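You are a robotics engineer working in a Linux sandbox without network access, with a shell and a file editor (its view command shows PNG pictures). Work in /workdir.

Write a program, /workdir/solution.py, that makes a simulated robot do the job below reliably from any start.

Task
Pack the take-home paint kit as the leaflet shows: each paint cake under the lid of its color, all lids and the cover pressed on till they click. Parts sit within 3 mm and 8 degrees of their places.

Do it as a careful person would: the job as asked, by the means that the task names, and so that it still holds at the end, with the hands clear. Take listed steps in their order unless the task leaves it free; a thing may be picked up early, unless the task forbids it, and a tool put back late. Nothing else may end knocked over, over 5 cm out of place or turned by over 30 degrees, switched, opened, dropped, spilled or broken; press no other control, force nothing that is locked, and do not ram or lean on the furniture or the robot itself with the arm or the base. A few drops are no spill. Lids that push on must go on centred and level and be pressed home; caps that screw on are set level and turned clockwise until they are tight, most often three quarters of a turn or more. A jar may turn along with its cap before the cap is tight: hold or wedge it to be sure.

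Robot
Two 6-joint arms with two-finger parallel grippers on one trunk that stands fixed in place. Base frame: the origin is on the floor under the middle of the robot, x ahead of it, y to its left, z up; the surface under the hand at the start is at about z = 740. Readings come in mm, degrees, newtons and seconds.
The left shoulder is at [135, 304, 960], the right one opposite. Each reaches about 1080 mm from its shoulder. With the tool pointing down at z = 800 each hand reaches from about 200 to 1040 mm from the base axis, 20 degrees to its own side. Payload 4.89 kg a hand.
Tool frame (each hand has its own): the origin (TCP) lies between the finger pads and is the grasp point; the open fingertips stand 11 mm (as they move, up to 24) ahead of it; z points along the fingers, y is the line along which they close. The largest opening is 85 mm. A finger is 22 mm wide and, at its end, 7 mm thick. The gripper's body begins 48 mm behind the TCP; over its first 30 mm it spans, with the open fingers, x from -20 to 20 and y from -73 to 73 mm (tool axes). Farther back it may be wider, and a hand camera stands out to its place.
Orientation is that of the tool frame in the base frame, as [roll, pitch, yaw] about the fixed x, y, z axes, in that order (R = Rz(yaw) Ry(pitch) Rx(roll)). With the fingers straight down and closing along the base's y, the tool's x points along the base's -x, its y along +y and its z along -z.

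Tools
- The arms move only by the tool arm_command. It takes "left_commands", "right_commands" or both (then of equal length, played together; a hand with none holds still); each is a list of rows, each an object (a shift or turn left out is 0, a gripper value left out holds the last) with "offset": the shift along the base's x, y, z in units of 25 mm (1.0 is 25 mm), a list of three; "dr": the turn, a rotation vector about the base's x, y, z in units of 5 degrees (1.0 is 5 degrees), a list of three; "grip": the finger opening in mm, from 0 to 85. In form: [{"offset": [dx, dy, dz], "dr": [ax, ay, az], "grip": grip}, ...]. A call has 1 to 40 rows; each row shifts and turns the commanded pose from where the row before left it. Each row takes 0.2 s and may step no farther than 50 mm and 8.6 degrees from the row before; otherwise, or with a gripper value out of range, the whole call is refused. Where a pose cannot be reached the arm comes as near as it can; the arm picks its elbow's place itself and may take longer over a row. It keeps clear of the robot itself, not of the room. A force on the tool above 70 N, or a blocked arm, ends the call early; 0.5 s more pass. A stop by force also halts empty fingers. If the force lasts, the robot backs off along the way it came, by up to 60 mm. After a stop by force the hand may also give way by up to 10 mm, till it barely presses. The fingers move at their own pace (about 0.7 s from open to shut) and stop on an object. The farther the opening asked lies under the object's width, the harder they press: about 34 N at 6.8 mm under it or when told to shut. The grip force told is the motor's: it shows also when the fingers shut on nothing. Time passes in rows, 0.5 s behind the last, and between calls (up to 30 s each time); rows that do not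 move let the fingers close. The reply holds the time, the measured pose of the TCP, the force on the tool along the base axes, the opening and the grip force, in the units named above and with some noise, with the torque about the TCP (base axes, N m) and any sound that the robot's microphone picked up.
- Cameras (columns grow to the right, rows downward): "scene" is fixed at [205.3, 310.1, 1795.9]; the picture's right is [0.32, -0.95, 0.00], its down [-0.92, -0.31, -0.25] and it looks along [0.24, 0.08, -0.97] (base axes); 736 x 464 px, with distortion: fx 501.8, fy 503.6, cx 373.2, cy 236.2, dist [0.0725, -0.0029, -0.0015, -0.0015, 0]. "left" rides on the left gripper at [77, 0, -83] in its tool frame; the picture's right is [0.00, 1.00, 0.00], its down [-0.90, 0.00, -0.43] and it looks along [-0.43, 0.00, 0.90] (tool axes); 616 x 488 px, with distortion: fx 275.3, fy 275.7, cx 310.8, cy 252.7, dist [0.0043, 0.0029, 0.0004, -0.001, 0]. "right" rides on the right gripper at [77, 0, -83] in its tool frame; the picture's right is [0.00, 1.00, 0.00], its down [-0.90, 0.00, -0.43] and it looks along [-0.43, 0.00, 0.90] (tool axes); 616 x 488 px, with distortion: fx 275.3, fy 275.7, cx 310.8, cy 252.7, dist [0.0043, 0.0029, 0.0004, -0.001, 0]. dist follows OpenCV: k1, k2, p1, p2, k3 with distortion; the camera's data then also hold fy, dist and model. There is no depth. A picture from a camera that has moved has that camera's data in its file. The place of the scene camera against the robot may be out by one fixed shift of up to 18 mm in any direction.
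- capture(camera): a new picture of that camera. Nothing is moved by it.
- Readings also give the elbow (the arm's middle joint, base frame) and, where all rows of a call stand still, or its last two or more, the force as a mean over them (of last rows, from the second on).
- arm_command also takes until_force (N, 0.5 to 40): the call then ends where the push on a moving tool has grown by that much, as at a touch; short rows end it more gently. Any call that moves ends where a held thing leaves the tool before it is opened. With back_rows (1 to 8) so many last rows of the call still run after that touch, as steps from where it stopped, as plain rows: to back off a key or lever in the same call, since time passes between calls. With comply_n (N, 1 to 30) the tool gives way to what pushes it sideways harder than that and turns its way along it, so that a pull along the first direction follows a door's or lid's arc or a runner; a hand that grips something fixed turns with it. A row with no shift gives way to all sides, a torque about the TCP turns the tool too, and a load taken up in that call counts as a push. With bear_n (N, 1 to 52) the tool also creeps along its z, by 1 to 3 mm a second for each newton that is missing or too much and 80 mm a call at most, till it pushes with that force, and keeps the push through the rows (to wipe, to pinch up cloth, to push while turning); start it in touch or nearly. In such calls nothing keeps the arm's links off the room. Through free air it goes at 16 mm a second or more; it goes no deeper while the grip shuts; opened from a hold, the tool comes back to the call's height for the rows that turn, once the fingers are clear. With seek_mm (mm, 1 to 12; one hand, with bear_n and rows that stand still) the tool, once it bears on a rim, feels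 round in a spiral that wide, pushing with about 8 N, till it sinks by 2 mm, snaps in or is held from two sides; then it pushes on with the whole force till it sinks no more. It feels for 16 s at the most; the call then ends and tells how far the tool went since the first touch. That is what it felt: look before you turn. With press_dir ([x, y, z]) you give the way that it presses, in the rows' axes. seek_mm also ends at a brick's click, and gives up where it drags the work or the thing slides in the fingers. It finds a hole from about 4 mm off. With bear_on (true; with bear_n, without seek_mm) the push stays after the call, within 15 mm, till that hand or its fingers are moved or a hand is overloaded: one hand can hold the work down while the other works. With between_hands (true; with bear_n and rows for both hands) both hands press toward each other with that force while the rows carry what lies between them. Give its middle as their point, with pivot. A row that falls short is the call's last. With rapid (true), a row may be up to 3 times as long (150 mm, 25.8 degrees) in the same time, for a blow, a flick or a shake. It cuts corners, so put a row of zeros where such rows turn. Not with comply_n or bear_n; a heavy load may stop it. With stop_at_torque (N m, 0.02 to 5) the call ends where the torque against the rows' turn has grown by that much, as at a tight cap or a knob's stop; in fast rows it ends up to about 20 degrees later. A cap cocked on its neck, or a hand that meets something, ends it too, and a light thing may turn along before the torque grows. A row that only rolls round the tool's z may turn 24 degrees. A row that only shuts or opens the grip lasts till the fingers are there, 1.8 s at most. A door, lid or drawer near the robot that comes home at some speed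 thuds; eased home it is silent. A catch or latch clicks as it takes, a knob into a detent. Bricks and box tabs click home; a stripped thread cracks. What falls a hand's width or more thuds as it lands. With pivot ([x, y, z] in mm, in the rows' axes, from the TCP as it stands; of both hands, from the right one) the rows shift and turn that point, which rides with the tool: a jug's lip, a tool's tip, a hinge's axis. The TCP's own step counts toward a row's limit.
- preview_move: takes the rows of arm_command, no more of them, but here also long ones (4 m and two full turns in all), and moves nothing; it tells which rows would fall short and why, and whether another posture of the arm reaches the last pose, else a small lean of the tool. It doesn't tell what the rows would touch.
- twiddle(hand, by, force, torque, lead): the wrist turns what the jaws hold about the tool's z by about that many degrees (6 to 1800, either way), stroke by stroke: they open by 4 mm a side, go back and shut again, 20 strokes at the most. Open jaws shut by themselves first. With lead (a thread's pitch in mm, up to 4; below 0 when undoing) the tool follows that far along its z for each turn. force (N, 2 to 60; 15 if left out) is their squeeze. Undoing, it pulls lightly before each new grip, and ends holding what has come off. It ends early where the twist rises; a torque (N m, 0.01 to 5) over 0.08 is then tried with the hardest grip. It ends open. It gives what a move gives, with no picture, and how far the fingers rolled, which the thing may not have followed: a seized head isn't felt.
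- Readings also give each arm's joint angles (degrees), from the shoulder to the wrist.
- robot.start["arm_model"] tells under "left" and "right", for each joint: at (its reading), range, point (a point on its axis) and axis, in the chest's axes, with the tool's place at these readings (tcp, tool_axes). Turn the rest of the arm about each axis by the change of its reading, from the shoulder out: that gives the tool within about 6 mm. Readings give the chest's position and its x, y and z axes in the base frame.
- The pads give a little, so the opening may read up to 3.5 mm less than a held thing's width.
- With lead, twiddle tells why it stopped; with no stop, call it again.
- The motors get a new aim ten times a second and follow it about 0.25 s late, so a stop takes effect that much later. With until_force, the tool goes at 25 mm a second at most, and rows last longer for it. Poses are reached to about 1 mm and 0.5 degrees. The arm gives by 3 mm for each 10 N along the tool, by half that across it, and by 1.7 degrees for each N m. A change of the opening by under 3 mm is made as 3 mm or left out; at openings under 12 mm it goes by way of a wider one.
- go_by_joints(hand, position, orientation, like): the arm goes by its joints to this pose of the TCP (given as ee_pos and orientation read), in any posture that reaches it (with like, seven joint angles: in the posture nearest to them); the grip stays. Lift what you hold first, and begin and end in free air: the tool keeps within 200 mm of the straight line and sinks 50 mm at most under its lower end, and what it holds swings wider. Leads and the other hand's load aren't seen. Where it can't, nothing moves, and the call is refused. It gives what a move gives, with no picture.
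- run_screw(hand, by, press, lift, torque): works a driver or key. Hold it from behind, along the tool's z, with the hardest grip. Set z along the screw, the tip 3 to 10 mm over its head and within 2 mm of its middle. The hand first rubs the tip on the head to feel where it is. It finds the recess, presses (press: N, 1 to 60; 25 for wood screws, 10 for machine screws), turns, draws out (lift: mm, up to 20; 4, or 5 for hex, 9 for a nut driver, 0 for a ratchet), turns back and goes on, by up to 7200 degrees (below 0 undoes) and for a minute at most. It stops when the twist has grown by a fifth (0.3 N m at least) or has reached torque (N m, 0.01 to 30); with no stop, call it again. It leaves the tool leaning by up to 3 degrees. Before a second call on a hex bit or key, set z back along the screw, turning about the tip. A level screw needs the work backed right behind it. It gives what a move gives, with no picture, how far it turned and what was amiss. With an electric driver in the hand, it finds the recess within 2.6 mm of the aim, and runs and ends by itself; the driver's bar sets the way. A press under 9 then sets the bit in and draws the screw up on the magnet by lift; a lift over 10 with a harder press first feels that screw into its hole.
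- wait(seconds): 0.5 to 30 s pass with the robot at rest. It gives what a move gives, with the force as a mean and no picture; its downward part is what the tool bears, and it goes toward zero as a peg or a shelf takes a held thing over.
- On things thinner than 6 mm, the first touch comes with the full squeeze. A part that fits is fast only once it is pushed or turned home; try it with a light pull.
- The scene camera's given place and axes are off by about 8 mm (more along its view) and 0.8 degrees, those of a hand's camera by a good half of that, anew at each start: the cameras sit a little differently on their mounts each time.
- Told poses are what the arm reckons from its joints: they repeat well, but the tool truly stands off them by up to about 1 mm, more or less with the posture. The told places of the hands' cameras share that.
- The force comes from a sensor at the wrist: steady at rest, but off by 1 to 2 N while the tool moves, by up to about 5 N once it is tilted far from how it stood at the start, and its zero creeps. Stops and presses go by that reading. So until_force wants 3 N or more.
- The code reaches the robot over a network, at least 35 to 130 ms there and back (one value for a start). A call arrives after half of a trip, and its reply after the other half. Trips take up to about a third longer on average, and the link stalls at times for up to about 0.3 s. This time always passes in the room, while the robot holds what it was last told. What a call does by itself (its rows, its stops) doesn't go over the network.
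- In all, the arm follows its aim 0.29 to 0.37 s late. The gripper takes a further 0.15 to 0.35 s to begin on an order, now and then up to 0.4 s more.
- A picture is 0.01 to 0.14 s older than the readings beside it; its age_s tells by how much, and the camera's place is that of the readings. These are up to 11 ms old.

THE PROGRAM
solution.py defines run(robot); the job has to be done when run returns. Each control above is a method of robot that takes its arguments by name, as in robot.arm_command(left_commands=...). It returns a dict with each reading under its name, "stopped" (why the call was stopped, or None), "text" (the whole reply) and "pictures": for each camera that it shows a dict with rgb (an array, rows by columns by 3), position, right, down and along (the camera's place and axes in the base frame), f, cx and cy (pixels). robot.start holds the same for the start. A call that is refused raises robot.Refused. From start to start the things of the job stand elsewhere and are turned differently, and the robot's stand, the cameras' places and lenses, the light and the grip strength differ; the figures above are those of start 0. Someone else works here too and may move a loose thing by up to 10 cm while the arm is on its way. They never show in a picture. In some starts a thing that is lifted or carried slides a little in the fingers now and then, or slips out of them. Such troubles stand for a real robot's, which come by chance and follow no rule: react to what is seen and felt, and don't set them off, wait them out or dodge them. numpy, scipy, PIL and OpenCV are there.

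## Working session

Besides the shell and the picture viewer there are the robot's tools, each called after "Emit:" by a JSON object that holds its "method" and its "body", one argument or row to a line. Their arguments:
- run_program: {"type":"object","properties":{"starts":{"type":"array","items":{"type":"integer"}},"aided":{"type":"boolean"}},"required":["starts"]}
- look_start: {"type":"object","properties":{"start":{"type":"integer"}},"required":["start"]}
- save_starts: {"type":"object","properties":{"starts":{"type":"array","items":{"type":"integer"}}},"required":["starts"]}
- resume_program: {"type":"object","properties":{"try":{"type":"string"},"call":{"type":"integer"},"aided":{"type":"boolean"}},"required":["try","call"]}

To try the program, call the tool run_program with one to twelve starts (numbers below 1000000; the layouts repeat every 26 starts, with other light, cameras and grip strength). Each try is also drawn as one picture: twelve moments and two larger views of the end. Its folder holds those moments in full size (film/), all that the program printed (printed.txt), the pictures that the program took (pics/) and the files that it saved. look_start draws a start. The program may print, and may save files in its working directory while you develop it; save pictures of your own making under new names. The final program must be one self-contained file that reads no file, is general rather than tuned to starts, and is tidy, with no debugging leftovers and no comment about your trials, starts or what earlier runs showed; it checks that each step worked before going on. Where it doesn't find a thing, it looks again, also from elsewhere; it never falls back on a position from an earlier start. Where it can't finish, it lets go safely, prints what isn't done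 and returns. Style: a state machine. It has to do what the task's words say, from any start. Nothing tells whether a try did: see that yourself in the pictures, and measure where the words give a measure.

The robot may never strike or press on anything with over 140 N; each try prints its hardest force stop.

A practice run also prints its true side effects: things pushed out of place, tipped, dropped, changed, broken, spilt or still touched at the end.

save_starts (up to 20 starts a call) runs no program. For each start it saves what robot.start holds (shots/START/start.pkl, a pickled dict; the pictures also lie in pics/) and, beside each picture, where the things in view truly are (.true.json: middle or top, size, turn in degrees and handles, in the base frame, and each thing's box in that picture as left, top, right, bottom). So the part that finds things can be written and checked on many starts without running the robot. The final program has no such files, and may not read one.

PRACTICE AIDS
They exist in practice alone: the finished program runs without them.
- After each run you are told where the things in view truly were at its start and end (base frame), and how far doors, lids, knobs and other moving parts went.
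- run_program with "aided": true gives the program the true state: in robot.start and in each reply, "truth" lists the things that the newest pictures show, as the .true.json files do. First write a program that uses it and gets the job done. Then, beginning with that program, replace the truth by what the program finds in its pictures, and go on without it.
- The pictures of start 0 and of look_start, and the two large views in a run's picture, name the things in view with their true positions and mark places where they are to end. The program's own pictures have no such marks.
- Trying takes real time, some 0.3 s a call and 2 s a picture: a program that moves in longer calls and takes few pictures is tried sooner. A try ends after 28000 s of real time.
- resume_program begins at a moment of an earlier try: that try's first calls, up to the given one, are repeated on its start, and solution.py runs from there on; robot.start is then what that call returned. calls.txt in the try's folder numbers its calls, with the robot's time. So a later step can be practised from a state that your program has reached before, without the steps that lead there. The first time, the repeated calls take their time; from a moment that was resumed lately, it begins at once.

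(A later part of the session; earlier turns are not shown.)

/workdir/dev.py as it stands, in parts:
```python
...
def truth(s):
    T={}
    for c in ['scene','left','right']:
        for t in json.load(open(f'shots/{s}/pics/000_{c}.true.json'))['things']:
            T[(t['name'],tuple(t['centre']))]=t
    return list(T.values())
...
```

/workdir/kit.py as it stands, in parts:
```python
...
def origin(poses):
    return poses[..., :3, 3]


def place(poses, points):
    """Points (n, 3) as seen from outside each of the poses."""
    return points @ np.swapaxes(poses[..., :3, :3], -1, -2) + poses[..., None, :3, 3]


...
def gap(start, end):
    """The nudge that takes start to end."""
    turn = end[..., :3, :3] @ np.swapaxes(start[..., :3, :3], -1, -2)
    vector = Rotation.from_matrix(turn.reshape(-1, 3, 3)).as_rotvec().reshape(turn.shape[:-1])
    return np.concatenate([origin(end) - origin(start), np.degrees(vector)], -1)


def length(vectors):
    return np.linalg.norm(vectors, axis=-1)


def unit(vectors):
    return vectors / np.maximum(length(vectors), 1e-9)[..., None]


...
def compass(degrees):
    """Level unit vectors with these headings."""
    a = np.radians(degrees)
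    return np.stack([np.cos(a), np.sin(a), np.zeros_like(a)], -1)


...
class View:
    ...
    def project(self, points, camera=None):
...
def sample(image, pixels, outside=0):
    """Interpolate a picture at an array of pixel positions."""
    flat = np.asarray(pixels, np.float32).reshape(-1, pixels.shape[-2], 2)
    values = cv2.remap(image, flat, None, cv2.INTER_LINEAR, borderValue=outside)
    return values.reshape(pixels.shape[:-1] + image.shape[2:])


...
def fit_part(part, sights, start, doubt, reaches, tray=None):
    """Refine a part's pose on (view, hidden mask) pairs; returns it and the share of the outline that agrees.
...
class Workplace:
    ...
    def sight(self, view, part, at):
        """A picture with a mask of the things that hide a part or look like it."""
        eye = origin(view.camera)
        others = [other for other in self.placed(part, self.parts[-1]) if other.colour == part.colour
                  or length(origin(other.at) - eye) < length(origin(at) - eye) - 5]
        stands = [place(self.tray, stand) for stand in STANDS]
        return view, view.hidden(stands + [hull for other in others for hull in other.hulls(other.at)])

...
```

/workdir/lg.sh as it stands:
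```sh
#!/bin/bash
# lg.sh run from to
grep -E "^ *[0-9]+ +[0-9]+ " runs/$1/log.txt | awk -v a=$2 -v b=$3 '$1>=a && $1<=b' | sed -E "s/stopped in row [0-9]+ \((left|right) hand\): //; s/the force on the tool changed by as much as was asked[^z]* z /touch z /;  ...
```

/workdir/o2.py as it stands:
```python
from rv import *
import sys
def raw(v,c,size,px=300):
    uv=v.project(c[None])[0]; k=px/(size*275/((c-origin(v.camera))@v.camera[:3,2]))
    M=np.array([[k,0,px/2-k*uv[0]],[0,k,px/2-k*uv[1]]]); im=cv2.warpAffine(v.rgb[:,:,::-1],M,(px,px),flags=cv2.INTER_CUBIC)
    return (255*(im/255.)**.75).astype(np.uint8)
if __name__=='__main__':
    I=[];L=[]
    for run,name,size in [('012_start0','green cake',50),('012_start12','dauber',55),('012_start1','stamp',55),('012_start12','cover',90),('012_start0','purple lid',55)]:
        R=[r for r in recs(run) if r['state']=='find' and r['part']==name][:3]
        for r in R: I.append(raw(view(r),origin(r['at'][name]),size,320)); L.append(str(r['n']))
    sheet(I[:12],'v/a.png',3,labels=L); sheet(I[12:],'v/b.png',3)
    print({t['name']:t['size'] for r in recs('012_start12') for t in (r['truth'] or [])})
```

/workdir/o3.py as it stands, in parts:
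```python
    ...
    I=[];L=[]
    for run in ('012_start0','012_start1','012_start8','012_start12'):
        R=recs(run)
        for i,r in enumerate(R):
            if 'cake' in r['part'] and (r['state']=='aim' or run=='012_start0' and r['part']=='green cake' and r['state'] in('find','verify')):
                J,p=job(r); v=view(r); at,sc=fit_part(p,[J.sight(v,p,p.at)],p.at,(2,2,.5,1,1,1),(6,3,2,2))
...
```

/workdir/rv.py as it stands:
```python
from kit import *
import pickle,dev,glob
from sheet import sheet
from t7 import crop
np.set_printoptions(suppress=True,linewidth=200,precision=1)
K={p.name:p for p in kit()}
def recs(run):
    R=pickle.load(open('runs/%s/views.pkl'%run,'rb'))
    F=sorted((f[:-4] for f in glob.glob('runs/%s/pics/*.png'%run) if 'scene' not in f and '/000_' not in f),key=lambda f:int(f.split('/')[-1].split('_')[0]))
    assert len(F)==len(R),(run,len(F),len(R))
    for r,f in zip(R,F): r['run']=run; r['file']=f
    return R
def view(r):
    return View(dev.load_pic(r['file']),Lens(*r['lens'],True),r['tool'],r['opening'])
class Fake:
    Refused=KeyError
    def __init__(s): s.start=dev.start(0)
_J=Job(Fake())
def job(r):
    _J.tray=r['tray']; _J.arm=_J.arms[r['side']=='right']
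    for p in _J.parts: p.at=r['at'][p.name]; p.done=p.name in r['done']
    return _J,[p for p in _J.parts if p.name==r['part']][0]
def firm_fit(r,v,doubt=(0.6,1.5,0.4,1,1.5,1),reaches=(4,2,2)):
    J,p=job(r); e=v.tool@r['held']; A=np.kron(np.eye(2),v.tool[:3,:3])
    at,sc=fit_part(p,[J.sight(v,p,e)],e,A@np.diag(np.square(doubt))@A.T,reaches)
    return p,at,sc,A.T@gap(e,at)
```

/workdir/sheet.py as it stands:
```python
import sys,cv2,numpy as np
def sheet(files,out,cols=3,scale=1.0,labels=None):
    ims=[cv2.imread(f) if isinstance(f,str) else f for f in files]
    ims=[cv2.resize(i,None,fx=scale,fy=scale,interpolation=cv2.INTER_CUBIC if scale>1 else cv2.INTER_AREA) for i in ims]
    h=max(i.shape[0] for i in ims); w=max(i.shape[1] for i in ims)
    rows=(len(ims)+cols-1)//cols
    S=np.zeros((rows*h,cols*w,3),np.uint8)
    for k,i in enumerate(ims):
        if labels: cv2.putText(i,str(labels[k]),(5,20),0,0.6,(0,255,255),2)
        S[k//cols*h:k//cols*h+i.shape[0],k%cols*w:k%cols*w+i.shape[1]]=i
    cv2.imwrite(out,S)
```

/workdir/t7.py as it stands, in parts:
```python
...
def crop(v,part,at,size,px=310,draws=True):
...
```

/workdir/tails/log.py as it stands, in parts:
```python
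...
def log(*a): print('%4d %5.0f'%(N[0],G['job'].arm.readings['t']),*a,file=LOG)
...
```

View /workdir/v/a.png

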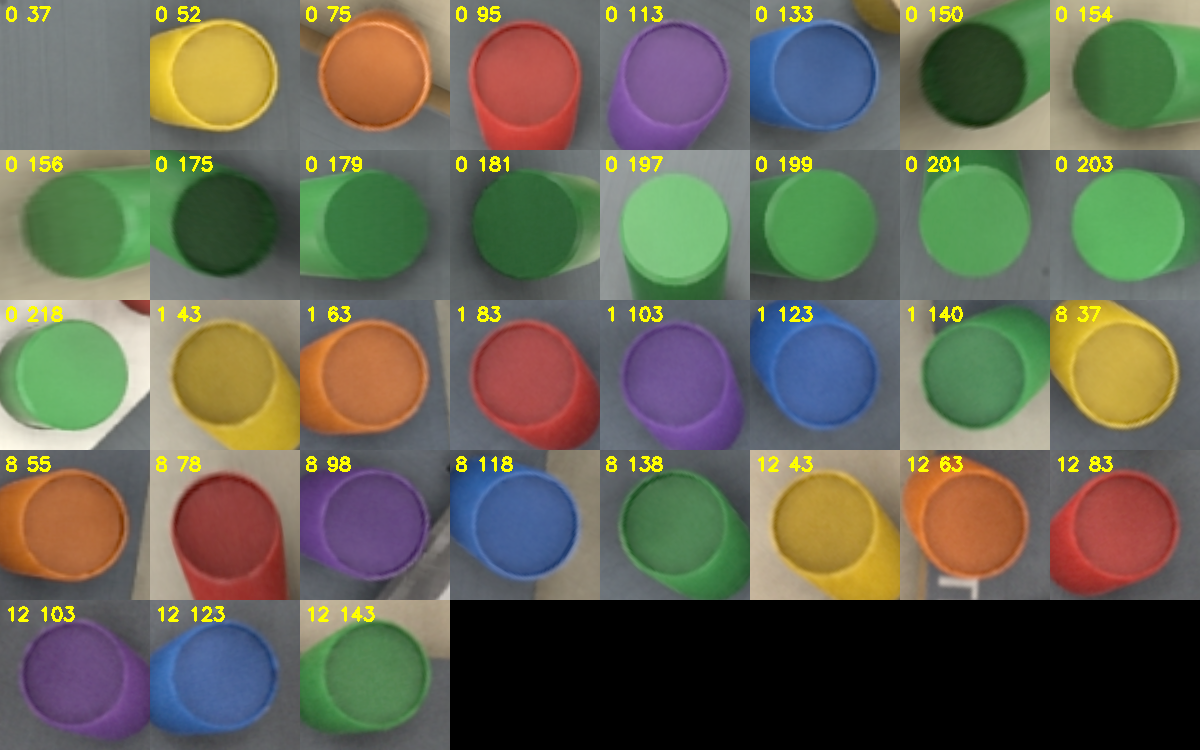

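```bash
cd /workdir && cat > s1.py <<'E'
import dev
for s in range(26):
    T=dev.truth(s)
    print(s,len(T),' '.join('%s:%d'%(t['name'].split()[-1],t['tilt']) for t in T if t['tilt']>3))
E
python s1.py
cat > o4.py <<'E'
from rv import *
def profile(v,p,at,z):
    radii=np.arange(10,18.1,0.25)
    P=radii[None,:,None]*compass(np.arange(0,360,7.5))[:,None,:]+z*Z
    c=sample(v.rgb*v.lens.gain.astype(np.float32),v.project(place(at,P.reshape(-1,3))).reshape(48,-1,2))
    return radii,c
I=[];L=[]
for run in ('012_start0','012_start1','012_start8','012_start12'):
    R=recs(run)
    for i,r in enumerate(R):
        if 'cake' in r['part'] and (r['state']=='aim' or run=='012_start0' and r['part']=='green cake' and r['state'] in('find','verify')):
            J,p=job(r); v=view(r); at,sc=fit_part(p,[J.sight(v,p,p.at)],p.at,(2,2,.5,1,1,1),(6,3,2,2))
            c=unit(origin(v.camera)-origin(at))@at[:3,2]
            if abs(c)>.45 and sc>.3:
                radii,col=profile(v,p,at,14*np.sign(c))
                g=np.log(col.max(-1)+8); g-=np.median(g[:,:8],1)[:,None]
                I.append(cv2.resize(np.clip(128+g*500,0,255).astype(np.uint8),(132,192),interpolation=cv2.INTER_NEAREST)[...,None].repeat(3,2)); L.append('%s %d'%(run[9:],r['n']))
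sheet(I,'v/a.png',9,labels=L)
E
python o4.py
```

```text
0 16 cake:30 cake:90 stamp:90 lid:28
1 16 cake:29 stamp:26 brush:14
2 16 cake:90
3 16 cake:90 cake:90 cake:30 lid:32
4 16 stamp:90 lid:34
5 16 cake:90 dauber:31 lid:26
6 16 cake:90 cake:90 lid:37 lid:33
7 16 cake:90 cake:29 lid:34 lid:34
8 16 cake:31 lid:30 lid:25
9 16 cake:30 cake:90 cake:90 lid:36
10 16 cake:29 cake:90 brush:109 stick:16 lid:25 lid:35
11 16 cake:90 cake:30 lid:34
12 16 cake:29
13 16 stamp:90 lid:27
14 16 cake:29 brush:18 lid:30 lid:25
15 16 cake:90 cake:90 stamp:90 brush:113
16 16 cake:30 cake:90 lid:30
17 16 cake:90 stamp:90 lid:38 lid:31
18 16 cake:30 stamp:28 brush:14 lid:32 lid:34
19 16 cake:90 stick:116 lid:25
20 16 cake:90 cake:32 brush:6 lid:25
21 16 cake:90 cake:32 brush:11 lid:30
22 16 cake:90 stamp:90 brush:161
23 16 cake:90 dauber:30 lid:27
24 16 cake:90 dauber:90 lid:27
25 16 cake:90 cake:90 lid:34
```

View /workdir/v/a.png

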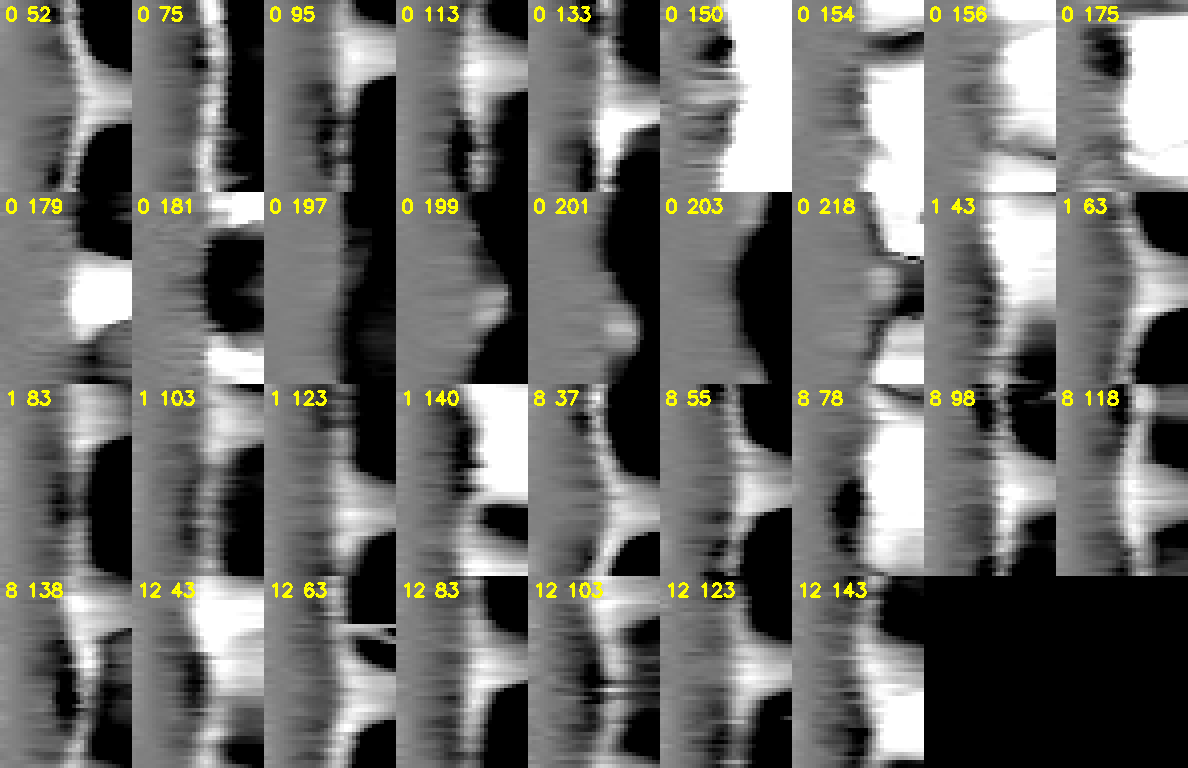

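```bash
cd /workdir && cat > o4.py <<'E'
from rv import *
def feats(v,p,at,z):
    radii=np.arange(10,17.1,0.25)
    P=radii[None,:,None]*compass(np.arange(0,360,3))[:,None,:]+z*Z
    c=sample(v.rgb*v.lens.gain.astype(np.float32),v.project(place(at,P.reshape(-1,3))).reshape(120,-1,2))
    c=c.reshape(24,5,-1,3).mean(1)+4
    g=np.log(c.max(-1)); g-=np.median(g[:,:8],1)[:,None]
    ch=unit(c); own=length(ch-np.median(ch[:,:8],(0,1)))<0.1
    G=np.where(own,g,-1)
    k=np.arange(8,21)
    rise=np.max([G[:,k+d] for d in range(2,8)],0)-g[:,k]
    groove=np.minimum(rise,-g[:,k]).max(1)
    r2=rise.max(1)
    flat=abs(g[:,8:15]).max(1)
    return np.array([groove.clip(0).mean(),np.median(groove),np.percentile(groove,80),np.median(r2),np.percentile(r2,25),flat.mean(),np.percentile(flat,80)])*100
if __name__=='__main__':
  for run in ('012_start0','012_start1','012_start8','012_start12'):
    R=recs(run)
    for i,r in enumerate(R):
        if 'cake' in r['part'] and (r['state'] in('aim','verify') or run=='012_start0' and r['part']=='green cake' and r['state'] in('find','verify')):
            J,p=job(r); v=view(r); at,sc=fit_part(p,[J.sight(v,p,p.at)],p.at,(2,2,.5,1,1,1),(6,3,2,2))
            c=unit(origin(v.camera)-origin(at))@at[:3,2]
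            if abs(c)>.45 and sc>.3:
                print(run[9:],r['n'],r['state'][0],r['part'][:3],'%.2f'%c,feats(v,p,at,14*np.sign(c)).round(),end='\n')
E
python o4.py | paste - - | column -t -s$'\t'
```

```text
bash: column: command not found
```

```bash
cd /workdir && python o4.py | paste - -
```

```text
0 52 a yel 0.87 [12. 11. 17. 24. 21. 12. 17.]	0 67 v yel 0.88 [13. 13. 18. 29. 24. 11. 14.]
0 75 a ora 0.98 [12. 11. 16. 25. 22. 11. 14.]	0 93 v ora 0.95 [10. 10. 12. 24. 17.  9. 11.]
0 95 a red 0.88 [11.  9. 16. 18. 14. 12. 18.]	0 111 v red 0.89 [14. 13. 22. 28. 22. 12. 16.]
0 113 a pur 0.89 [16. 11. 29. 26. 21. 13. 22.]	0 131 v pur 0.88 [17. 15. 26. 33. 29. 13. 17.]
0 133 a blu 0.88 [16. 11. 28. 30. 19. 15. 28.]	0 148 v blu 0.91 [11. 12. 15. 25. 15. 11. 13.]
0 150 f gre -0.56 [ 7.  4. 11. 49. 20. 12. 16.]	0 154 f gre 0.65 [ 1.  0.  1.  2. -1.  3.  7.]
0 156 a gre -0.48 [1. 0. 1. 5. 1. 5. 8.]	0 175 f gre 0.57 [10.  5. 18. 38. 18. 11. 18.]
0 179 f gre -0.66 [ 0. -0.  1.  3. -0.  3.  4.]	0 181 a gre 0.87 [ 0. -0.  1.  2. -0.  3.  3.]
0 197 f gre 0.75 [ 0. -0.  0.  0. -0.  1.  2.]	0 199 f gre 0.75 [ 0. -0.  0. -0. -0.  3.  5.]
0 201 f gre 0.76 [ 0. -0.  1.  0. -0.  1.  2.]	0 203 a gre 0.88 [ 0.  0.  1.  0. -0.  1.  2.]
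0 218 v gre 0.88 [ 0. -0.  1.  0. -0.  1.  2.]	1 43 a yel 0.84 [10. 11. 15. 21. 17. 11. 15.]
1 61 v yel 0.90 [10.  9. 13. 26. 15. 11. 14.]	1 63 a ora 0.89 [10. 10. 11. 18. 15. 10. 12.]
1 81 v ora 0.91 [10. 10. 13. 25. 13. 10. 14.]	1 83 a red 0.90 [10.  9. 12. 16. 13. 12. 17.]
1 101 v red 0.90 [ 8.  8. 11. 24. 11. 10. 13.]	1 103 a pur 0.90 [11. 10. 15. 18. 16. 11. 15.]
1 121 v pur 0.90 [12. 13. 16. 26. 20. 12. 15.]	1 123 a blu 0.90 [ 9.  9. 12. 16. 12. 11. 17.]
1 138 v blu 0.91 [10.  9. 13. 21. 15. 11. 14.]	1 140 a gre 0.90 [15. 13. 22. 26. 19. 14. 20.]
1 156 v gre 0.90 [14. 13. 18. 29. 25. 13. 16.]	8 37 a yel 0.87 [11. 10. 17. 24. 21. 11. 17.]
8 53 v yel 0.89 [12. 12. 17. 28. 21. 11. 14.]	8 55 a ora 0.88 [12. 10. 18. 19. 16. 13. 19.]
8 70 v ora 0.91 [11. 11. 14. 29. 17. 10. 12.]	8 78 a red 0.72 [12. 11. 17. 22. 15. 17. 30.]
8 96 v red 0.80 [11. 10. 19. 24. 19. 15. 25.]	8 98 a pur 0.88 [16. 14. 23. 28. 24. 16. 24.]
8 116 v pur 0.89 [15. 15. 20. 29. 24. 14. 18.]	8 118 a blu 0.89 [13. 14. 17. 27. 20. 13. 19.]
8 136 v blu 0.90 [12. 12. 16. 25. 20. 11. 13.]	8 138 a gre 0.89 [17. 15. 28. 31. 19. 14. 22.]
8 155 v gre 0.89 [18. 16. 29. 37. 25. 14. 19.]	12 43 a yel 0.83 [10.  9. 15. 23. 19. 12. 20.]
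12 61 v yel 0.91 [11. 11. 14. 27. 20. 12. 14.]	12 63 a ora 0.93 [11. 10. 11. 24. 18. 11. 11.]
12 81 v ora 0.95 [12. 12. 14. 24. 17. 11. 13.]	12 83 a red 0.89 [11. 10. 14. 19. 14. 11. 15.]
12 101 v red 0.92 [10. 11. 14. 24. 15. 11. 14.]	12 103 a pur 0.90 [16. 16. 24. 29. 23. 15. 19.]
12 121 v pur 0.89 [15. 16. 20. 30. 25. 13. 18.]	12 123 a blu 0.89 [10. 10. 15. 18. 14. 13. 20.]
12 141 v blu 0.90 [ 9.  8. 13. 23. 15. 11. 16.]	12 143 a gre 0.90 [15. 13. 23. 30. 19. 14. 19.]
12 158 v gre 0.91 [13. 12. 18. 31. 23. 12. 15.]	
```

```bash
cd /workdir && cat > o5.py <<'E'
from rv import *
import sys
name=sys.argv[1]; size=float(sys.argv[2]); states=sys.argv[3].split(','); runs=sys.argv[4:]
I=[];L=[]
for run in runs:
    seen=set()
    for r in recs(run):
        if r['part']==name and r['state'] in states and r['state'] not in seen:
            seen.add(r['state']); v=view(r)
            if r['state']=='align': p,at,sc,d=firm_fit(r,v)
            else:
                J,p=job(r); at,sc=fit_part(p,[J.sight(v,p,p.at)],p.at,(2,2,.3,1,1,3),(6,3,2,2),J.tray if r['state']=='verify' else None); d=gap(p.at,at)
            print(run,r['n'],r['state'],'%.2f'%sc,d)
            I.append(crop(v,p,at,size,420)); L.append('%s %d %.2f'%(run[4:],r['n'],sc))
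sheet(I,'v/a.png',3,labels=L)
E
python o5.py stamp 55 aim,align,verify 012_start12 012_start8 012_start1; ./lg.sh 012_start12 320 360
```

```text
012_start12 349 aim 0.79 [ 0.2 -0.1  0.  -0.2 -0.2 -1.1]
012_start12 358 align 0.44 [-1.  -0.3 -0.4  0.1  1.2 -0.1]
012_start12 376 verify 0.78 [ 0.5 -0.7  0.  -0.2  0.1 -0.8]
012_start8 339 aim 0.73 [ 0.1 -0.1  0.1 -0.1 -0.8  0.4]
012_start8 348 align 0.49 [-0.7  0.9 -0.7  0.2  2.2 -0.1]
012_start8 430 verify 0.74 [ 0.1 -0.1  0.  -0.2 -0.1 -0.3]
 320 472 locate house 0.43 [255.6 598.9 757.1] tilt 103
 320 472 find house -> PLAN at [370.2 725.7 771.] tilt 0 TRUE d=[0.2 0.7 -1.] tilt 0
 320 472 plan house -> AIM l 3.2 w6 tilt 0/0 inc 0 open 18/9 el 133/128
 322 476 aim 0.00 [0. 0. 0. 0. 0. 0.]
 322 476 aim house -> GRASP at [370.2 725.7 771.] tilt 0 TRUE d=[0.2 0.7 -1.] tilt 0
 326 482 grasp house -> CARRY opening 6.0
 328 485 fit house 0.58 [0.7 0.7 0.2 0.3 0.8 0.4] LOOSE 0.69 [-0.3 0.6 2.6 0.1 1.2 0.3]
 328 485 tray 118 [0. -0.4 -0.2 -0. -0. 0.1]
 334 491 {uf: 5} touch z 809.1 F [-0.5, -0.2, 0.6] 
 335 494 insert house -> CARRY rest [0.2 0.1 55.7 -0.2 0.3 -0.4]
 337 495 fit house 0.61 [0.1 0.6 0. -0. 0.2 0.]
 337 495 tray 121 [-0.1 -0.1 -0.1 -0. 0. 0.]
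 343 501 {uf: 5} touch z 808.8 F [-0.1, 0.3, -0.2] 
 344 502 {'bear_n': 10, 'seek_mm': 3} it sank and bears again, or is held from two sides z 795.5 F [-1.1, -0.1, 0.9]
 344 506 insert house -> RELEASE rest [1. -0. -2.7 0.2 0.2 -0.4]
 347 509 fit house 0.76 [-0.5 -0.4 -0.3 0.3 0.2 0.1]
 347 509 verify house -> CHOOSE at [526.5 447.6 775.9] tilt 0 TRUE d=[0.5 0.6 -1.1] tilt 0
 347 509 plan stamp -> AIM l 3.5 w28 tilt 0/0 inc 0 open 18/9 el 133/131
 349 512 aim 0.77 [0.2 -0.1 0. -0. -0. -1.2]
 349 512 aim stamp -> GRASP at [395.4 136.3 767.] tilt 0 TRUE d=[-0.6 0.3 -1.] tilt 0
 356 521 grasp stamp -> CARRY opening 28.1
 358 526 fit stamp 0.44 [-1. -0.3 -0.4 0.1 1.2 -0.1] LOOSE 0.51 [-2.7 -0.3 0.9 -0. -0.7 0.]
 358 526 tray 154 [-0.3 -0.3 -0.1 -0.1 -0. -0.1]
```

View /workdir/v/a.png

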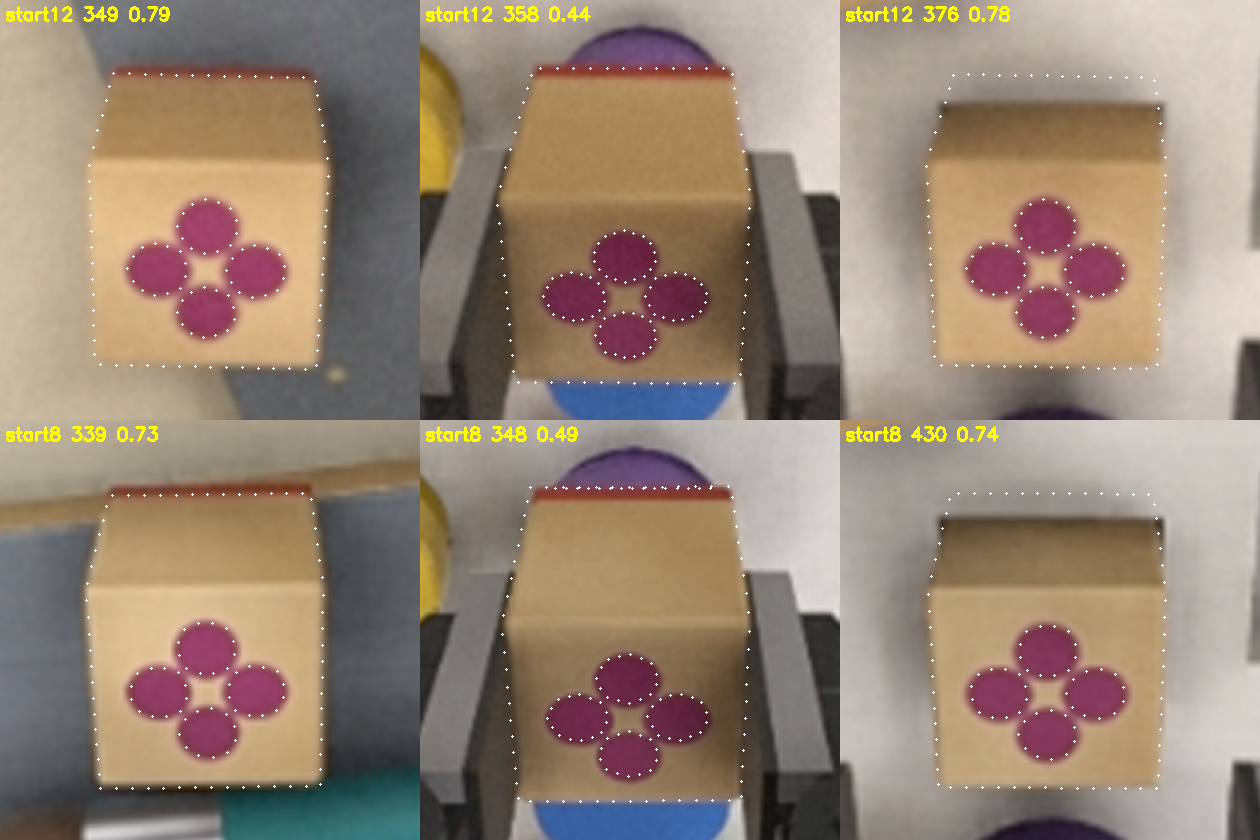

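```bash
cd /workdir && python o5.py dauber 60 aim,align,verify 012_start12 012_start8; cp v/a.png v/b.png;  python o5.py house 62 aim,align,verify 012_start12 012_start8
```

```text
012_start12 384 aim 0.57 [-0.3 -0.3  0.1 -0.   0.4  0.3]
012_start12 390 align 0.47 [-0.   1.6 -0.1 -0.2 -0.9  0. ]
012_start12 408 verify 0.35 [-0.2 -0.8  0.1  0.1 -0.1 -0.3]
012_start8 438 aim 0.59 [-0.1 -0.   0.   0.1  0.5 -0.5]
012_start8 445 align 0.50 [-0.5  1.1 -0.2 -0.2 -0.8  0. ]
012_start8 471 verify 0.33 [-1.1 -0.8  0.1  0.1 -0.1 -0.2]
012_start12 322 aim 0.00 [0. 0. 0. 0. 0. 0.]
012_start12 328 align 0.58 [0.7 0.7 0.2 0.3 0.8 0.4]
012_start12 347 verify 0.78 [-0.9 -0.4 -0.  -0.3 -0.  -0.2]
012_start8 319 aim 0.00 [0. 0. 0. 0. 0. 0.]
012_start8 328 align 0.57 [ 0.1  0.3  0.  -0.3  0.1 -0.1]
012_start8 337 verify 0.63 [-1.3 -0.2 -0.   0.3  0.   0.5]
```

View /workdir/v/b.png

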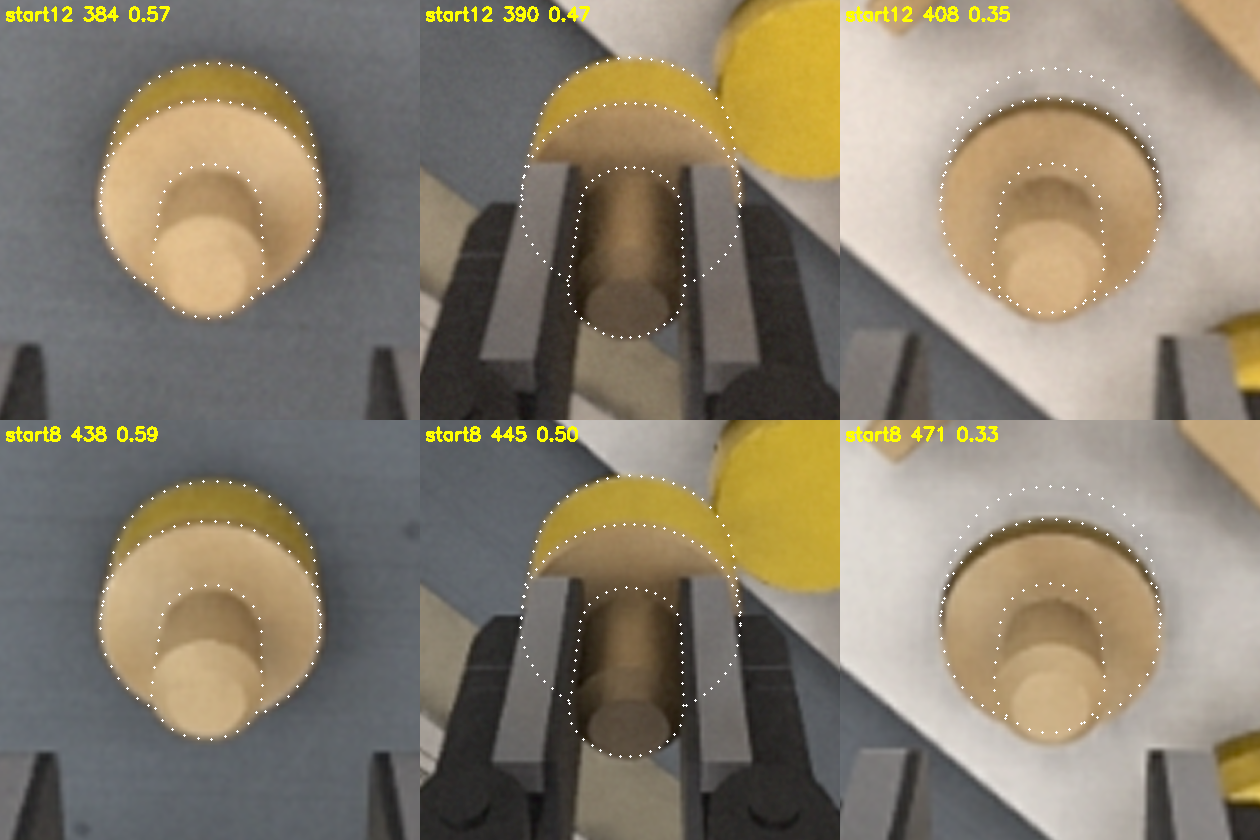

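View /workdir/v/a.png

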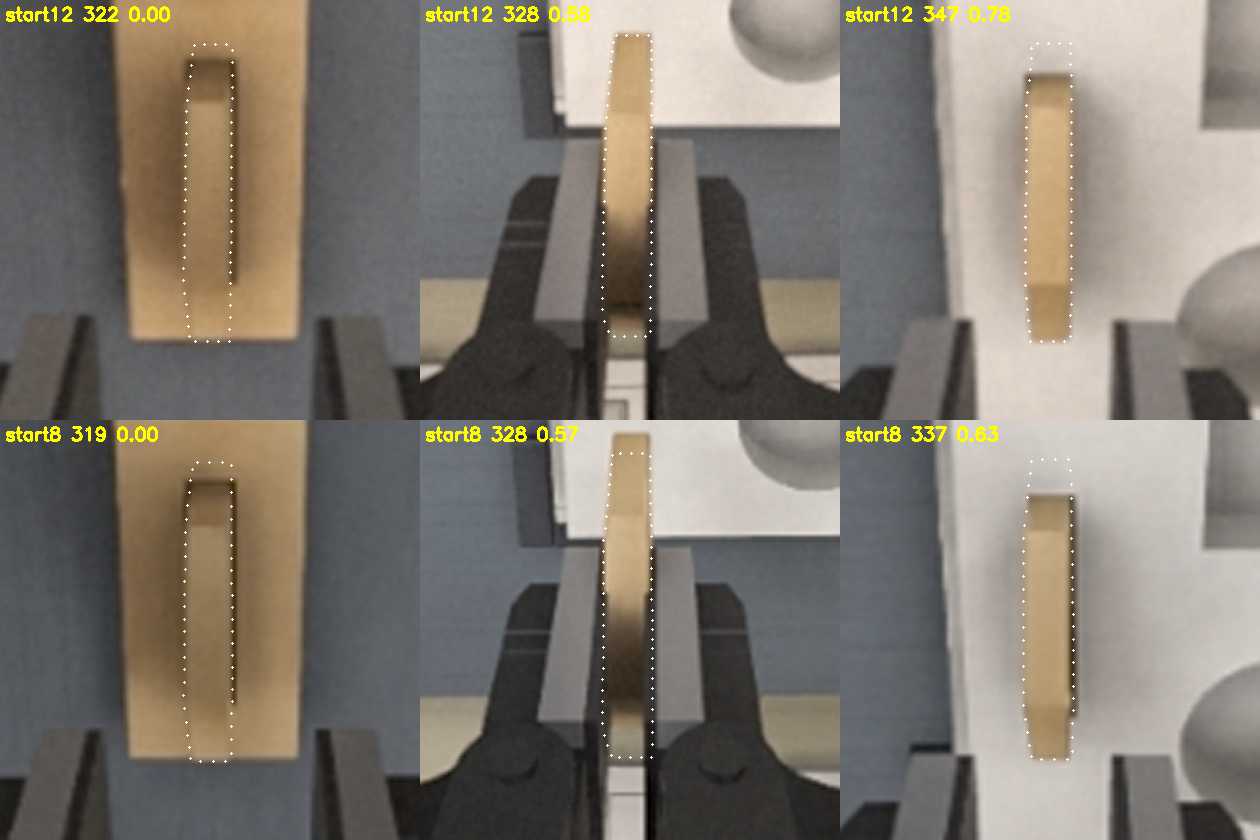

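```bash
cd /workdir && ./lg.sh 012_start8 318 380; echo; ./lg.sh 012_start1 290 420 | head -50
```

```text
 319 446 aim 0.00 [0. 0. 0. 0. 0. 0.]
 319 446 aim house -> GRASP at [368.8 726.8 770.6] tilt 0 TRUE d=[-1.2 1.8 -1.4] tilt 0
 326 454 grasp house -> CARRY opening 6.0
 328 457 fit house 0.57 [0.1 0.3 0. -0.3 0.1 -0.1] LOOSE 0.68 [1.4 0.3 3.9 -0.2 2.5 0.1]
 328 457 tray 145 [0.1 -0.2 -0.1 -0. -0. 0.1]
 334 462 {uf: 5} touch z 800.0 F [0.0, 0.4, 0.5] 
 334 465 insert house -> RELEASE rest [-0.1 -0.3 -0.1 -0.3 -0.2 0.]
 337 468 fit house 0.79 [-0.6 -0.2 -0.3 0.4 0.4 0.4]
 337 468 verify house -> CHOOSE at [526.4 449.2 775.6] tilt 0 TRUE d=[-0.6 2.2 -1.4] tilt 0
 337 468 plan stamp -> AIM l 3.5 w28 tilt 0/0 inc 0 open 18/9 el 154/131
 339 470 aim 0.70 [-0.1 -0.1 0. -0. -0. 0.3]
 339 470 aim stamp -> GRASP at [339.2 317.6 766.6] tilt 0 TRUE d=[-0.8 1.6 -1.4] tilt 0
 346 479 grasp stamp -> CARRY opening 28.1
 348 483 fit stamp 0.49 [-0.7 0.9 -0.7 0.2 2.2 -0.1]
 348 483 tray 151 [-0. 0. 0.2 0. -0. -0.]
 354 488 {uf: 5} touch z 809.3 F [-0.2, 0.4, 1.2] 
 355 491 insert stamp -> CARRY rest [0.4 -0.1 58.1 0.1 0. -0.]
 357 492 fit stamp 0.52 [-0. 0. -0.3 0.1 0.1 -0.1]
 357 492 tray 154 [-0.1 0.2 -0.2 0. 0. 0.]
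 363 498 {uf: 5} touch z 809.2 F [-0.4, -0.2, 0.6] 
 364 499 {'bear_n': 10, 'seek_mm': 3} None z 808.6 F [-1.7, 0.0, 8.4]
 365 518 insert stamp -> CARRY rest [-1.5 -1.7 56. 1.8 0.4 2.2]
 367 518 fit stamp 0.50 [0.3 -0.1 -0.1 0. -0.3 -0.]
 367 518 tray 155 [-0.6 -1.1 -0.1 -0. 0. -0.]
 373 524 {uf: 5} touch z 809.0 F [-0.6, 0.2, 0.9] 
 374 526 {'bear_n': 10, 'seek_mm': 3} None z 809.1 F [-6.6, -4.0, 9.8]
 375 537 insert stamp -> CARRY rest [1.7 10.2 56.1 0.6 -1. 0.]
 377 538 fit stamp 0.52 [-0.3 0.2 -0.3 0. -0.2 0.1]
 377 538 tray 151 [-0.6 0.2 -0.2 -0.1 0. 0.]

 294 440 grasp orange lid -> CARRY opening 36.3
 296 443 fit orange lid 0.74 [-0.1 0.2 0.1 -0.3 0.3 0.]
 296 443 tray 112 [0.5 0.3 0.1 0. 0.1 0.]
 302 449 {uf: 5} touch z 804.1 F [-0.5, 0.1, 1.0] 
 302 451 insert orange lid -> RELEASE rest [0.5 0.2 1. -0.1 -0.2 0.2]
 305 453 fit orange lid 0.71 [0.7 0.4 0.3 -0.2 -0.3 0.]
 305 453 verify orange lid -> PRESS at [551.6 531.1 782.3] tilt 0 TRUE d=[-1.4 -0.9 -1.7] tilt 0
 308 456 {uf: 4} touch z 813.0 F [0.2, 0.1, 1.6] 
 309 458 {'bear_n': 21.0} None snap z 811.6 F [-3.4, -1.1, 17.5] 
 310 460 press orange lid -> CHOOSE 
 310 460 plan red lid -> AIM l 5.4 w37 tilt 0/0 inc 0 open 18/9 el 136/119
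 312 462 aim 0.85 [0.1 -0.5 -0. -0. 0. 0.2]
 312 462 aim red lid -> GRASP at [464.4 327.5 755.8] tilt 0 TRUE d=[-0.6 -1.5 -1.2] tilt 0
 319 471 grasp red lid -> CARRY opening 37.0
 321 474 fit red lid 0.78 [0.2 -0.1 0.2 -0.1 0.2 -0.]
 321 474 tray 75 [0.5 0.6 -0.1 -0. 0. -0.]
 327 480 {uf: 5} touch z 803.8 F [-0.2, 0.3, 1.3] 
 327 482 insert red lid -> RELEASE rest [0.2 -0.2 0.8 -0.2 0.1 0.]
 330 484 fit red lid 0.63 [0.5 0.3 0.2 0.1 0.1 0.]
 330 484 verify red lid -> PRESS at [551.6 580.2 782.1] tilt 0 TRUE d=[-0.4 -0.8 -1.9] tilt 0
 333 487 {uf: 4} touch z 813.1 F [-0.2, 0.3, 1.9] 
 334 489 {'bear_n': 21.0} None snap z 811.5 F [-2.2, -0.6, 16.5] 
 335 491 press red lid -> CHOOSE 
 341 500 locate house 0.47 [248.4 593.2 758.8] tilt 0
 341 500 find house -> PLAN at [369.5 673.9 770.8] tilt 0 TRUE d=[-0.5 -1.1 -1.2] tilt 0
 341 500 plan house -> AIM l 3.2 w6 tilt 0/0 inc 0 open 18/9 el 139/128
 343 505 aim 0.00 [0. 0. 0. 0. 0. 0.]
 343 505 aim house -> GRASP at [369.5 673.9 770.8] tilt 0 TRUE d=[-0.5 -1.1 -1.2] tilt 0
 350 512 {} the held thing left the tool z 836.3 F [-0.2, 0.4, -0.2] 
 350 513 grasp house -> CARRY opening 0.0
 350 513 !! carry house Setback('it slipped out of the fingers')
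 351 514 recover house -> FIND 
 357 525 locate house 0.36 [229.9 698. 741.8] tilt 89
 357 525 !! find house Setback('it is no longer where it was')
 358 527 recover house -> FIND 
 374 548 locate house 0.31 [230.8 400.4 741.8] tilt 89
 374 548 locate stamp 0.59 [314.3 99.3 760.6] tilt 28
 374 548 locate dauber 0.59 [615.7 351.8 770.3] tilt 0
 374 548 locate stick 0.78 [519.9 696.1 761.4] tilt 89
 374 548 locate brush 0.67 [323.3 465.3 755.] tilt 79
 374 548 locate cover 0.73 [571.5 867. 803.7] tilt 2
 390 580 locate house 0.52 [230. 1049.4 741.8] tilt 89
 390 580 locate stamp 0.66 [315.1 99.9 762.1] tilt 26
 390 580 locate dauber 0.58 [615.7 351.8 770.3] tilt 0
 390 580 locate stick 0.79 [519.8 695.6 761.4] tilt 89
 390 580 locate brush 0.64 [324. 465.2 756.6] tilt 78
 390 580 locate cover 0.72 [571.3 867.1 804.2] tilt 2
 390 580 survey house -> CHOOSE 
 396 601 locate house 0.49 [316.1 903.4 751.7] tilt 73
 402 616 locate house 0.34 [228.9 983.8 740.6] tilt 88
```

```bash
cd /workdir && cat > o6.py <<'E'
from o2 import *
R=[r for r in recs('012_start1') if 336<=r['n']<=357]
sheet([raw(view(r),np.array([378,675,765.]),130,330) for r in R],'v/a.png',4,labels=[r['n'] for r in R])
E
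python o6.py; sed -n 345,353p runs/012_start1/calls.txt | cut -c1-250
```

```text
345 506.7 s arm_command
346 507.6 s arm_command
347 508.5 s arm_command
348 510.4 s arm_command
349 511.8 s arm_command
350 513.2 s arm_command
351 514.5 s arm_command
352 517.9 s arm_command
353 517.9 s capture
```

View /workdir/v/a.png

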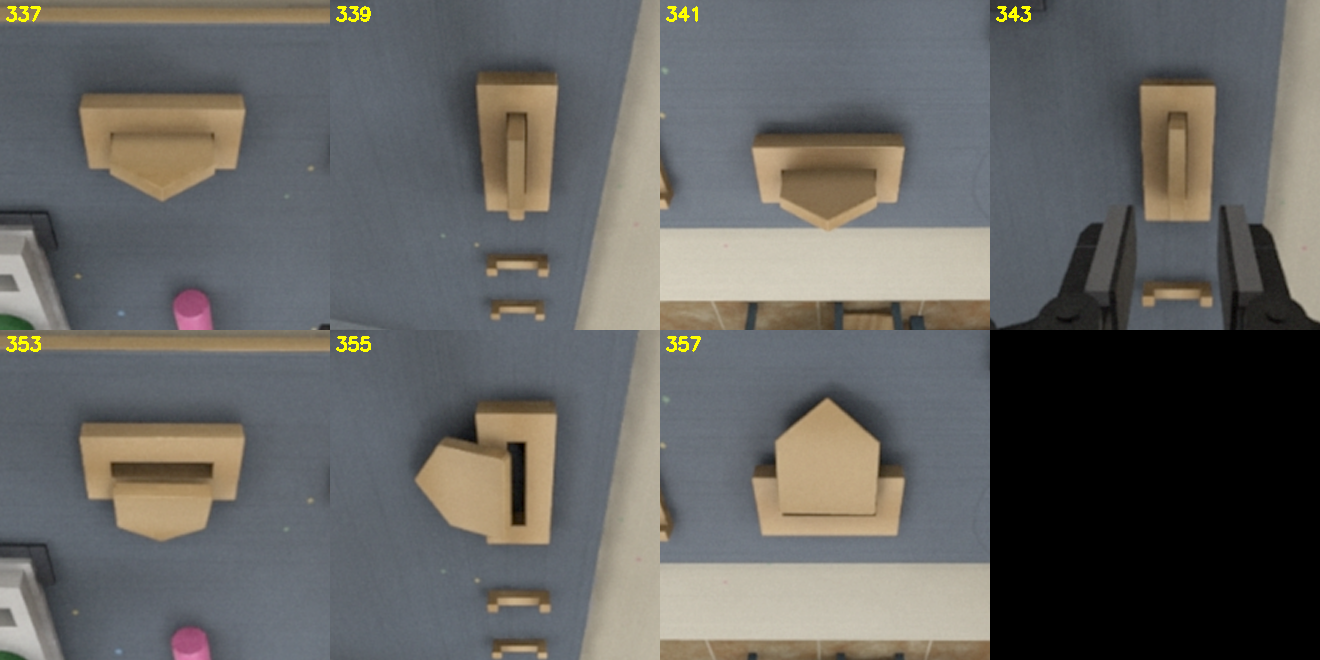

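```bash
cd /workdir && ./lg.sh 012_start8 380 475 | grep -v "plan\|tray"; echo; ./lg.sh 012_start12 360 410| grep -v "plan\|tray"
```

```text
 381 542 {uf: 5} touch z 809.0 F [0.0, 1.1, 0.7] 
 382 543 {'bear_n': 10, 'seek_mm': 3} None z 809.0 F [1.3, -0.7, 8.0]
 383 562 !! insert stamp Setback('it does not go in')
 384 563 recover stamp -> PUT_BACK 
 384 563 put_back stamp -> CARRY 
 386 566 fit stamp 0.52 [1.9 -0.1 0.5 -0.3 -0. 0.1]
 392 572 {uf: 5} touch z 793.6 F [0.1, -0.2, 0.7] 
 392 574 insert stamp -> RELEASE rest [-0.4 -0.9 2.9 0. -0. 0.]
 400 586 locate stamp 0.65 [597.2 150.4 766.6] tilt 0
 400 586 find stamp -> PLAN at [597.2 150.4 766.6] tilt 0 TRUE d=[-0.8 2.4 -1.4] tilt 0
 402 592 aim 0.75 [0.1 0. 0. -0. -0. 0.9]
 402 592 aim stamp -> GRASP at [597.4 150.5 766.6] tilt 0 TRUE d=[-0.6 2.5 -1.4] tilt 0
 409 600 grasp stamp -> CARRY opening 28.1
 411 604 fit stamp 0.45 [-1.7 0.5 -0.4 -0.2 -1. 0.1] LOOSE 0.56 [-3.3 0.4 1.7 -0.1 -0.8 0.]
 417 609 {uf: 5} touch z 809.5 F [0.0, 0.4, 0.4] 
 418 612 insert stamp -> CARRY rest [0.1 0.2 56.5 -0.3 0.3 0.1]
 420 613 fit stamp 0.56 [-0.5 -0.1 -0.1 -0. 0.1 -0.]
 426 619 {uf: 5} touch z 809.5 F [0.0, 0.9, 0.6] 
 427 620 {'bear_n': 10, 'seek_mm': 3} it sank and bears again, or is held from two sides z 796.6 F [-0.8, 0.5, 1.2]
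 427 625 insert stamp -> RELEASE rest [0.6 1. -1.1 0.9 0.2 0.3]
 430 628 fit stamp 0.74 [0.1 -0.2 0.1 -0.3 -0.1 -0.3]
 430 628 verify stamp -> CHOOSE at [501.9 485. 771.5] tilt 0 TRUE d=[-1.1 2. -1.5] tilt 0
 436 639 locate dauber 0.60 [574.4 309.6 770.1] tilt 0
 436 639 find dauber -> PLAN at [574.4 309.6 770.1] tilt 0 TRUE d=[-0.6 2.6 -0.9] tilt 0
 438 646 aim 0.58 [-0.1 -0. 0. 0. 0. -0.5]
 438 646 aim dauber -> GRASP at [574.3 309.6 770.1] tilt 0 TRUE d=[-0.7 2.6 -0.9] tilt 0
 443 653 grasp dauber -> CARRY opening 14.3
 445 655 fit dauber 0.50 [-0.5 1.1 -0.2 -0.2 -0.8 0.] LOOSE 0.64 [1.2 1.3 -3.1 0.2 -3.4 -0.]
 451 661 {uf: 5} touch z 815.0 F [-1.0, 0.4, 0.8] 
 452 663 insert dauber -> CARRY rest [0.3 0. 61.7 0.2 -0.3 0.3]
 454 664 fit dauber 0.67 [-0.2 0.6 -0. 0.3 -0.3 -0.]
 457 667 {uf: 5} touch z 814.2 F [-0.6, 0.8, 0.5] 
 458 668 {'bear_n': 10, 'seek_mm': 3} it sank and bears again, or is held from two sides z 802.1 F [-1.3, 0.3, 1.7]
 459 672 insert dauber -> CARRY rest [-0.7 -0.7 48.7 0.1 0.1 0.1]
 461 673 fit dauber 0.66 [-0.3 -0.3 -0.1 -0. -0.2 0.]
 467 679 {uf: 5} touch z 814.8 F [-1.1, 0.3, 0.6] 
 468 680 {'bear_n': 10, 'seek_mm': 3} it sank and bears again, or is held from two sides z 801.8 F [-0.7, 0.3, 1.7]
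 468 684 insert dauber -> RELEASE rest [-1.1 -0.4 3.5 0.1 -0.3 -0.2]
 471 687 fit dauber 0.28 [-0.6 -0.5 0.1 0.3 0.1 0.] LOOSE 0.52 [-2.8 -2.2 5.7 -2.1 2.2 1.1]

 364 532 {uf: 5} touch z 810.0 F [-0.3, -0.1, -0.4] 
 365 535 insert stamp -> CARRY rest [-0.8 -0. 56.6 0.2 0.1 -0.1]
 367 536 fit stamp 0.50 [-0.1 0.3 0. -0. -0.1 0.]
 373 542 {uf: 5} touch z 797.3 F [0.1, 0.0, 0.0] 
 373 545 insert stamp -> RELEASE rest [0.2 0.7 -0.5 0.1 -0.1 -0.2]
 376 547 fit stamp 0.78 [0.3 -0.6 -0.1 -0. 0.5 -0.5]
 376 547 verify stamp -> CHOOSE at [501. 484.4 771.8] tilt 0 TRUE d=[-1. 1.4 -1.2] tilt 0
 382 562 locate dauber 0.52 [464.4 275.5 770.5] tilt 0
 382 562 find dauber -> PLAN at [464.4 275.5 770.5] tilt 0 TRUE d=[-0.6 0.5 -0.5] tilt 0
 384 566 aim 0.56 [-0.2 -0.3 0. -0. 0. 0.2]
 384 566 aim dauber -> GRASP at [464.2 275.2 770.5] tilt 0 TRUE d=[-0.8 0.2 -0.5] tilt 0
 388 571 grasp dauber -> CARRY opening 14.4
 390 574 fit dauber 0.47 [-0. 1.6 -0.1 -0.2 -0.9 0.] LOOSE 0.60 [1.4 1.9 -2.4 0.3 -3. -0.]
 395 579 {uf: 5} touch z 815.6 F [-0.5, -0.2, 0.0] 
 396 582 insert dauber -> CARRY rest [-0. -0. 59.9 0. -0. 0.2]
 398 583 fit dauber 0.61 [-0.1 0.1 -0. 0.1 -0.1 -0.1]
 404 589 {uf: 5} touch z 815.4 F [-0.6, 0.0, -0.1] 
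 405 590 {'bear_n': 10, 'seek_mm': 3} it sank and bears again, or is held from two sides z 802.8 F [-0.2, 0.3, 0.8]
 405 593 insert dauber -> RELEASE rest [-0.4 -0.7 2.6 0.1 -0.3 -0.3]
 408 596 fit dauber 0.36 [-0.3 -0.8 0.4 0.1 -0.2 -0.1] LOOSE 0.52 [-1.5 -1.8 4.3 -2. 2.2 0.9]
```

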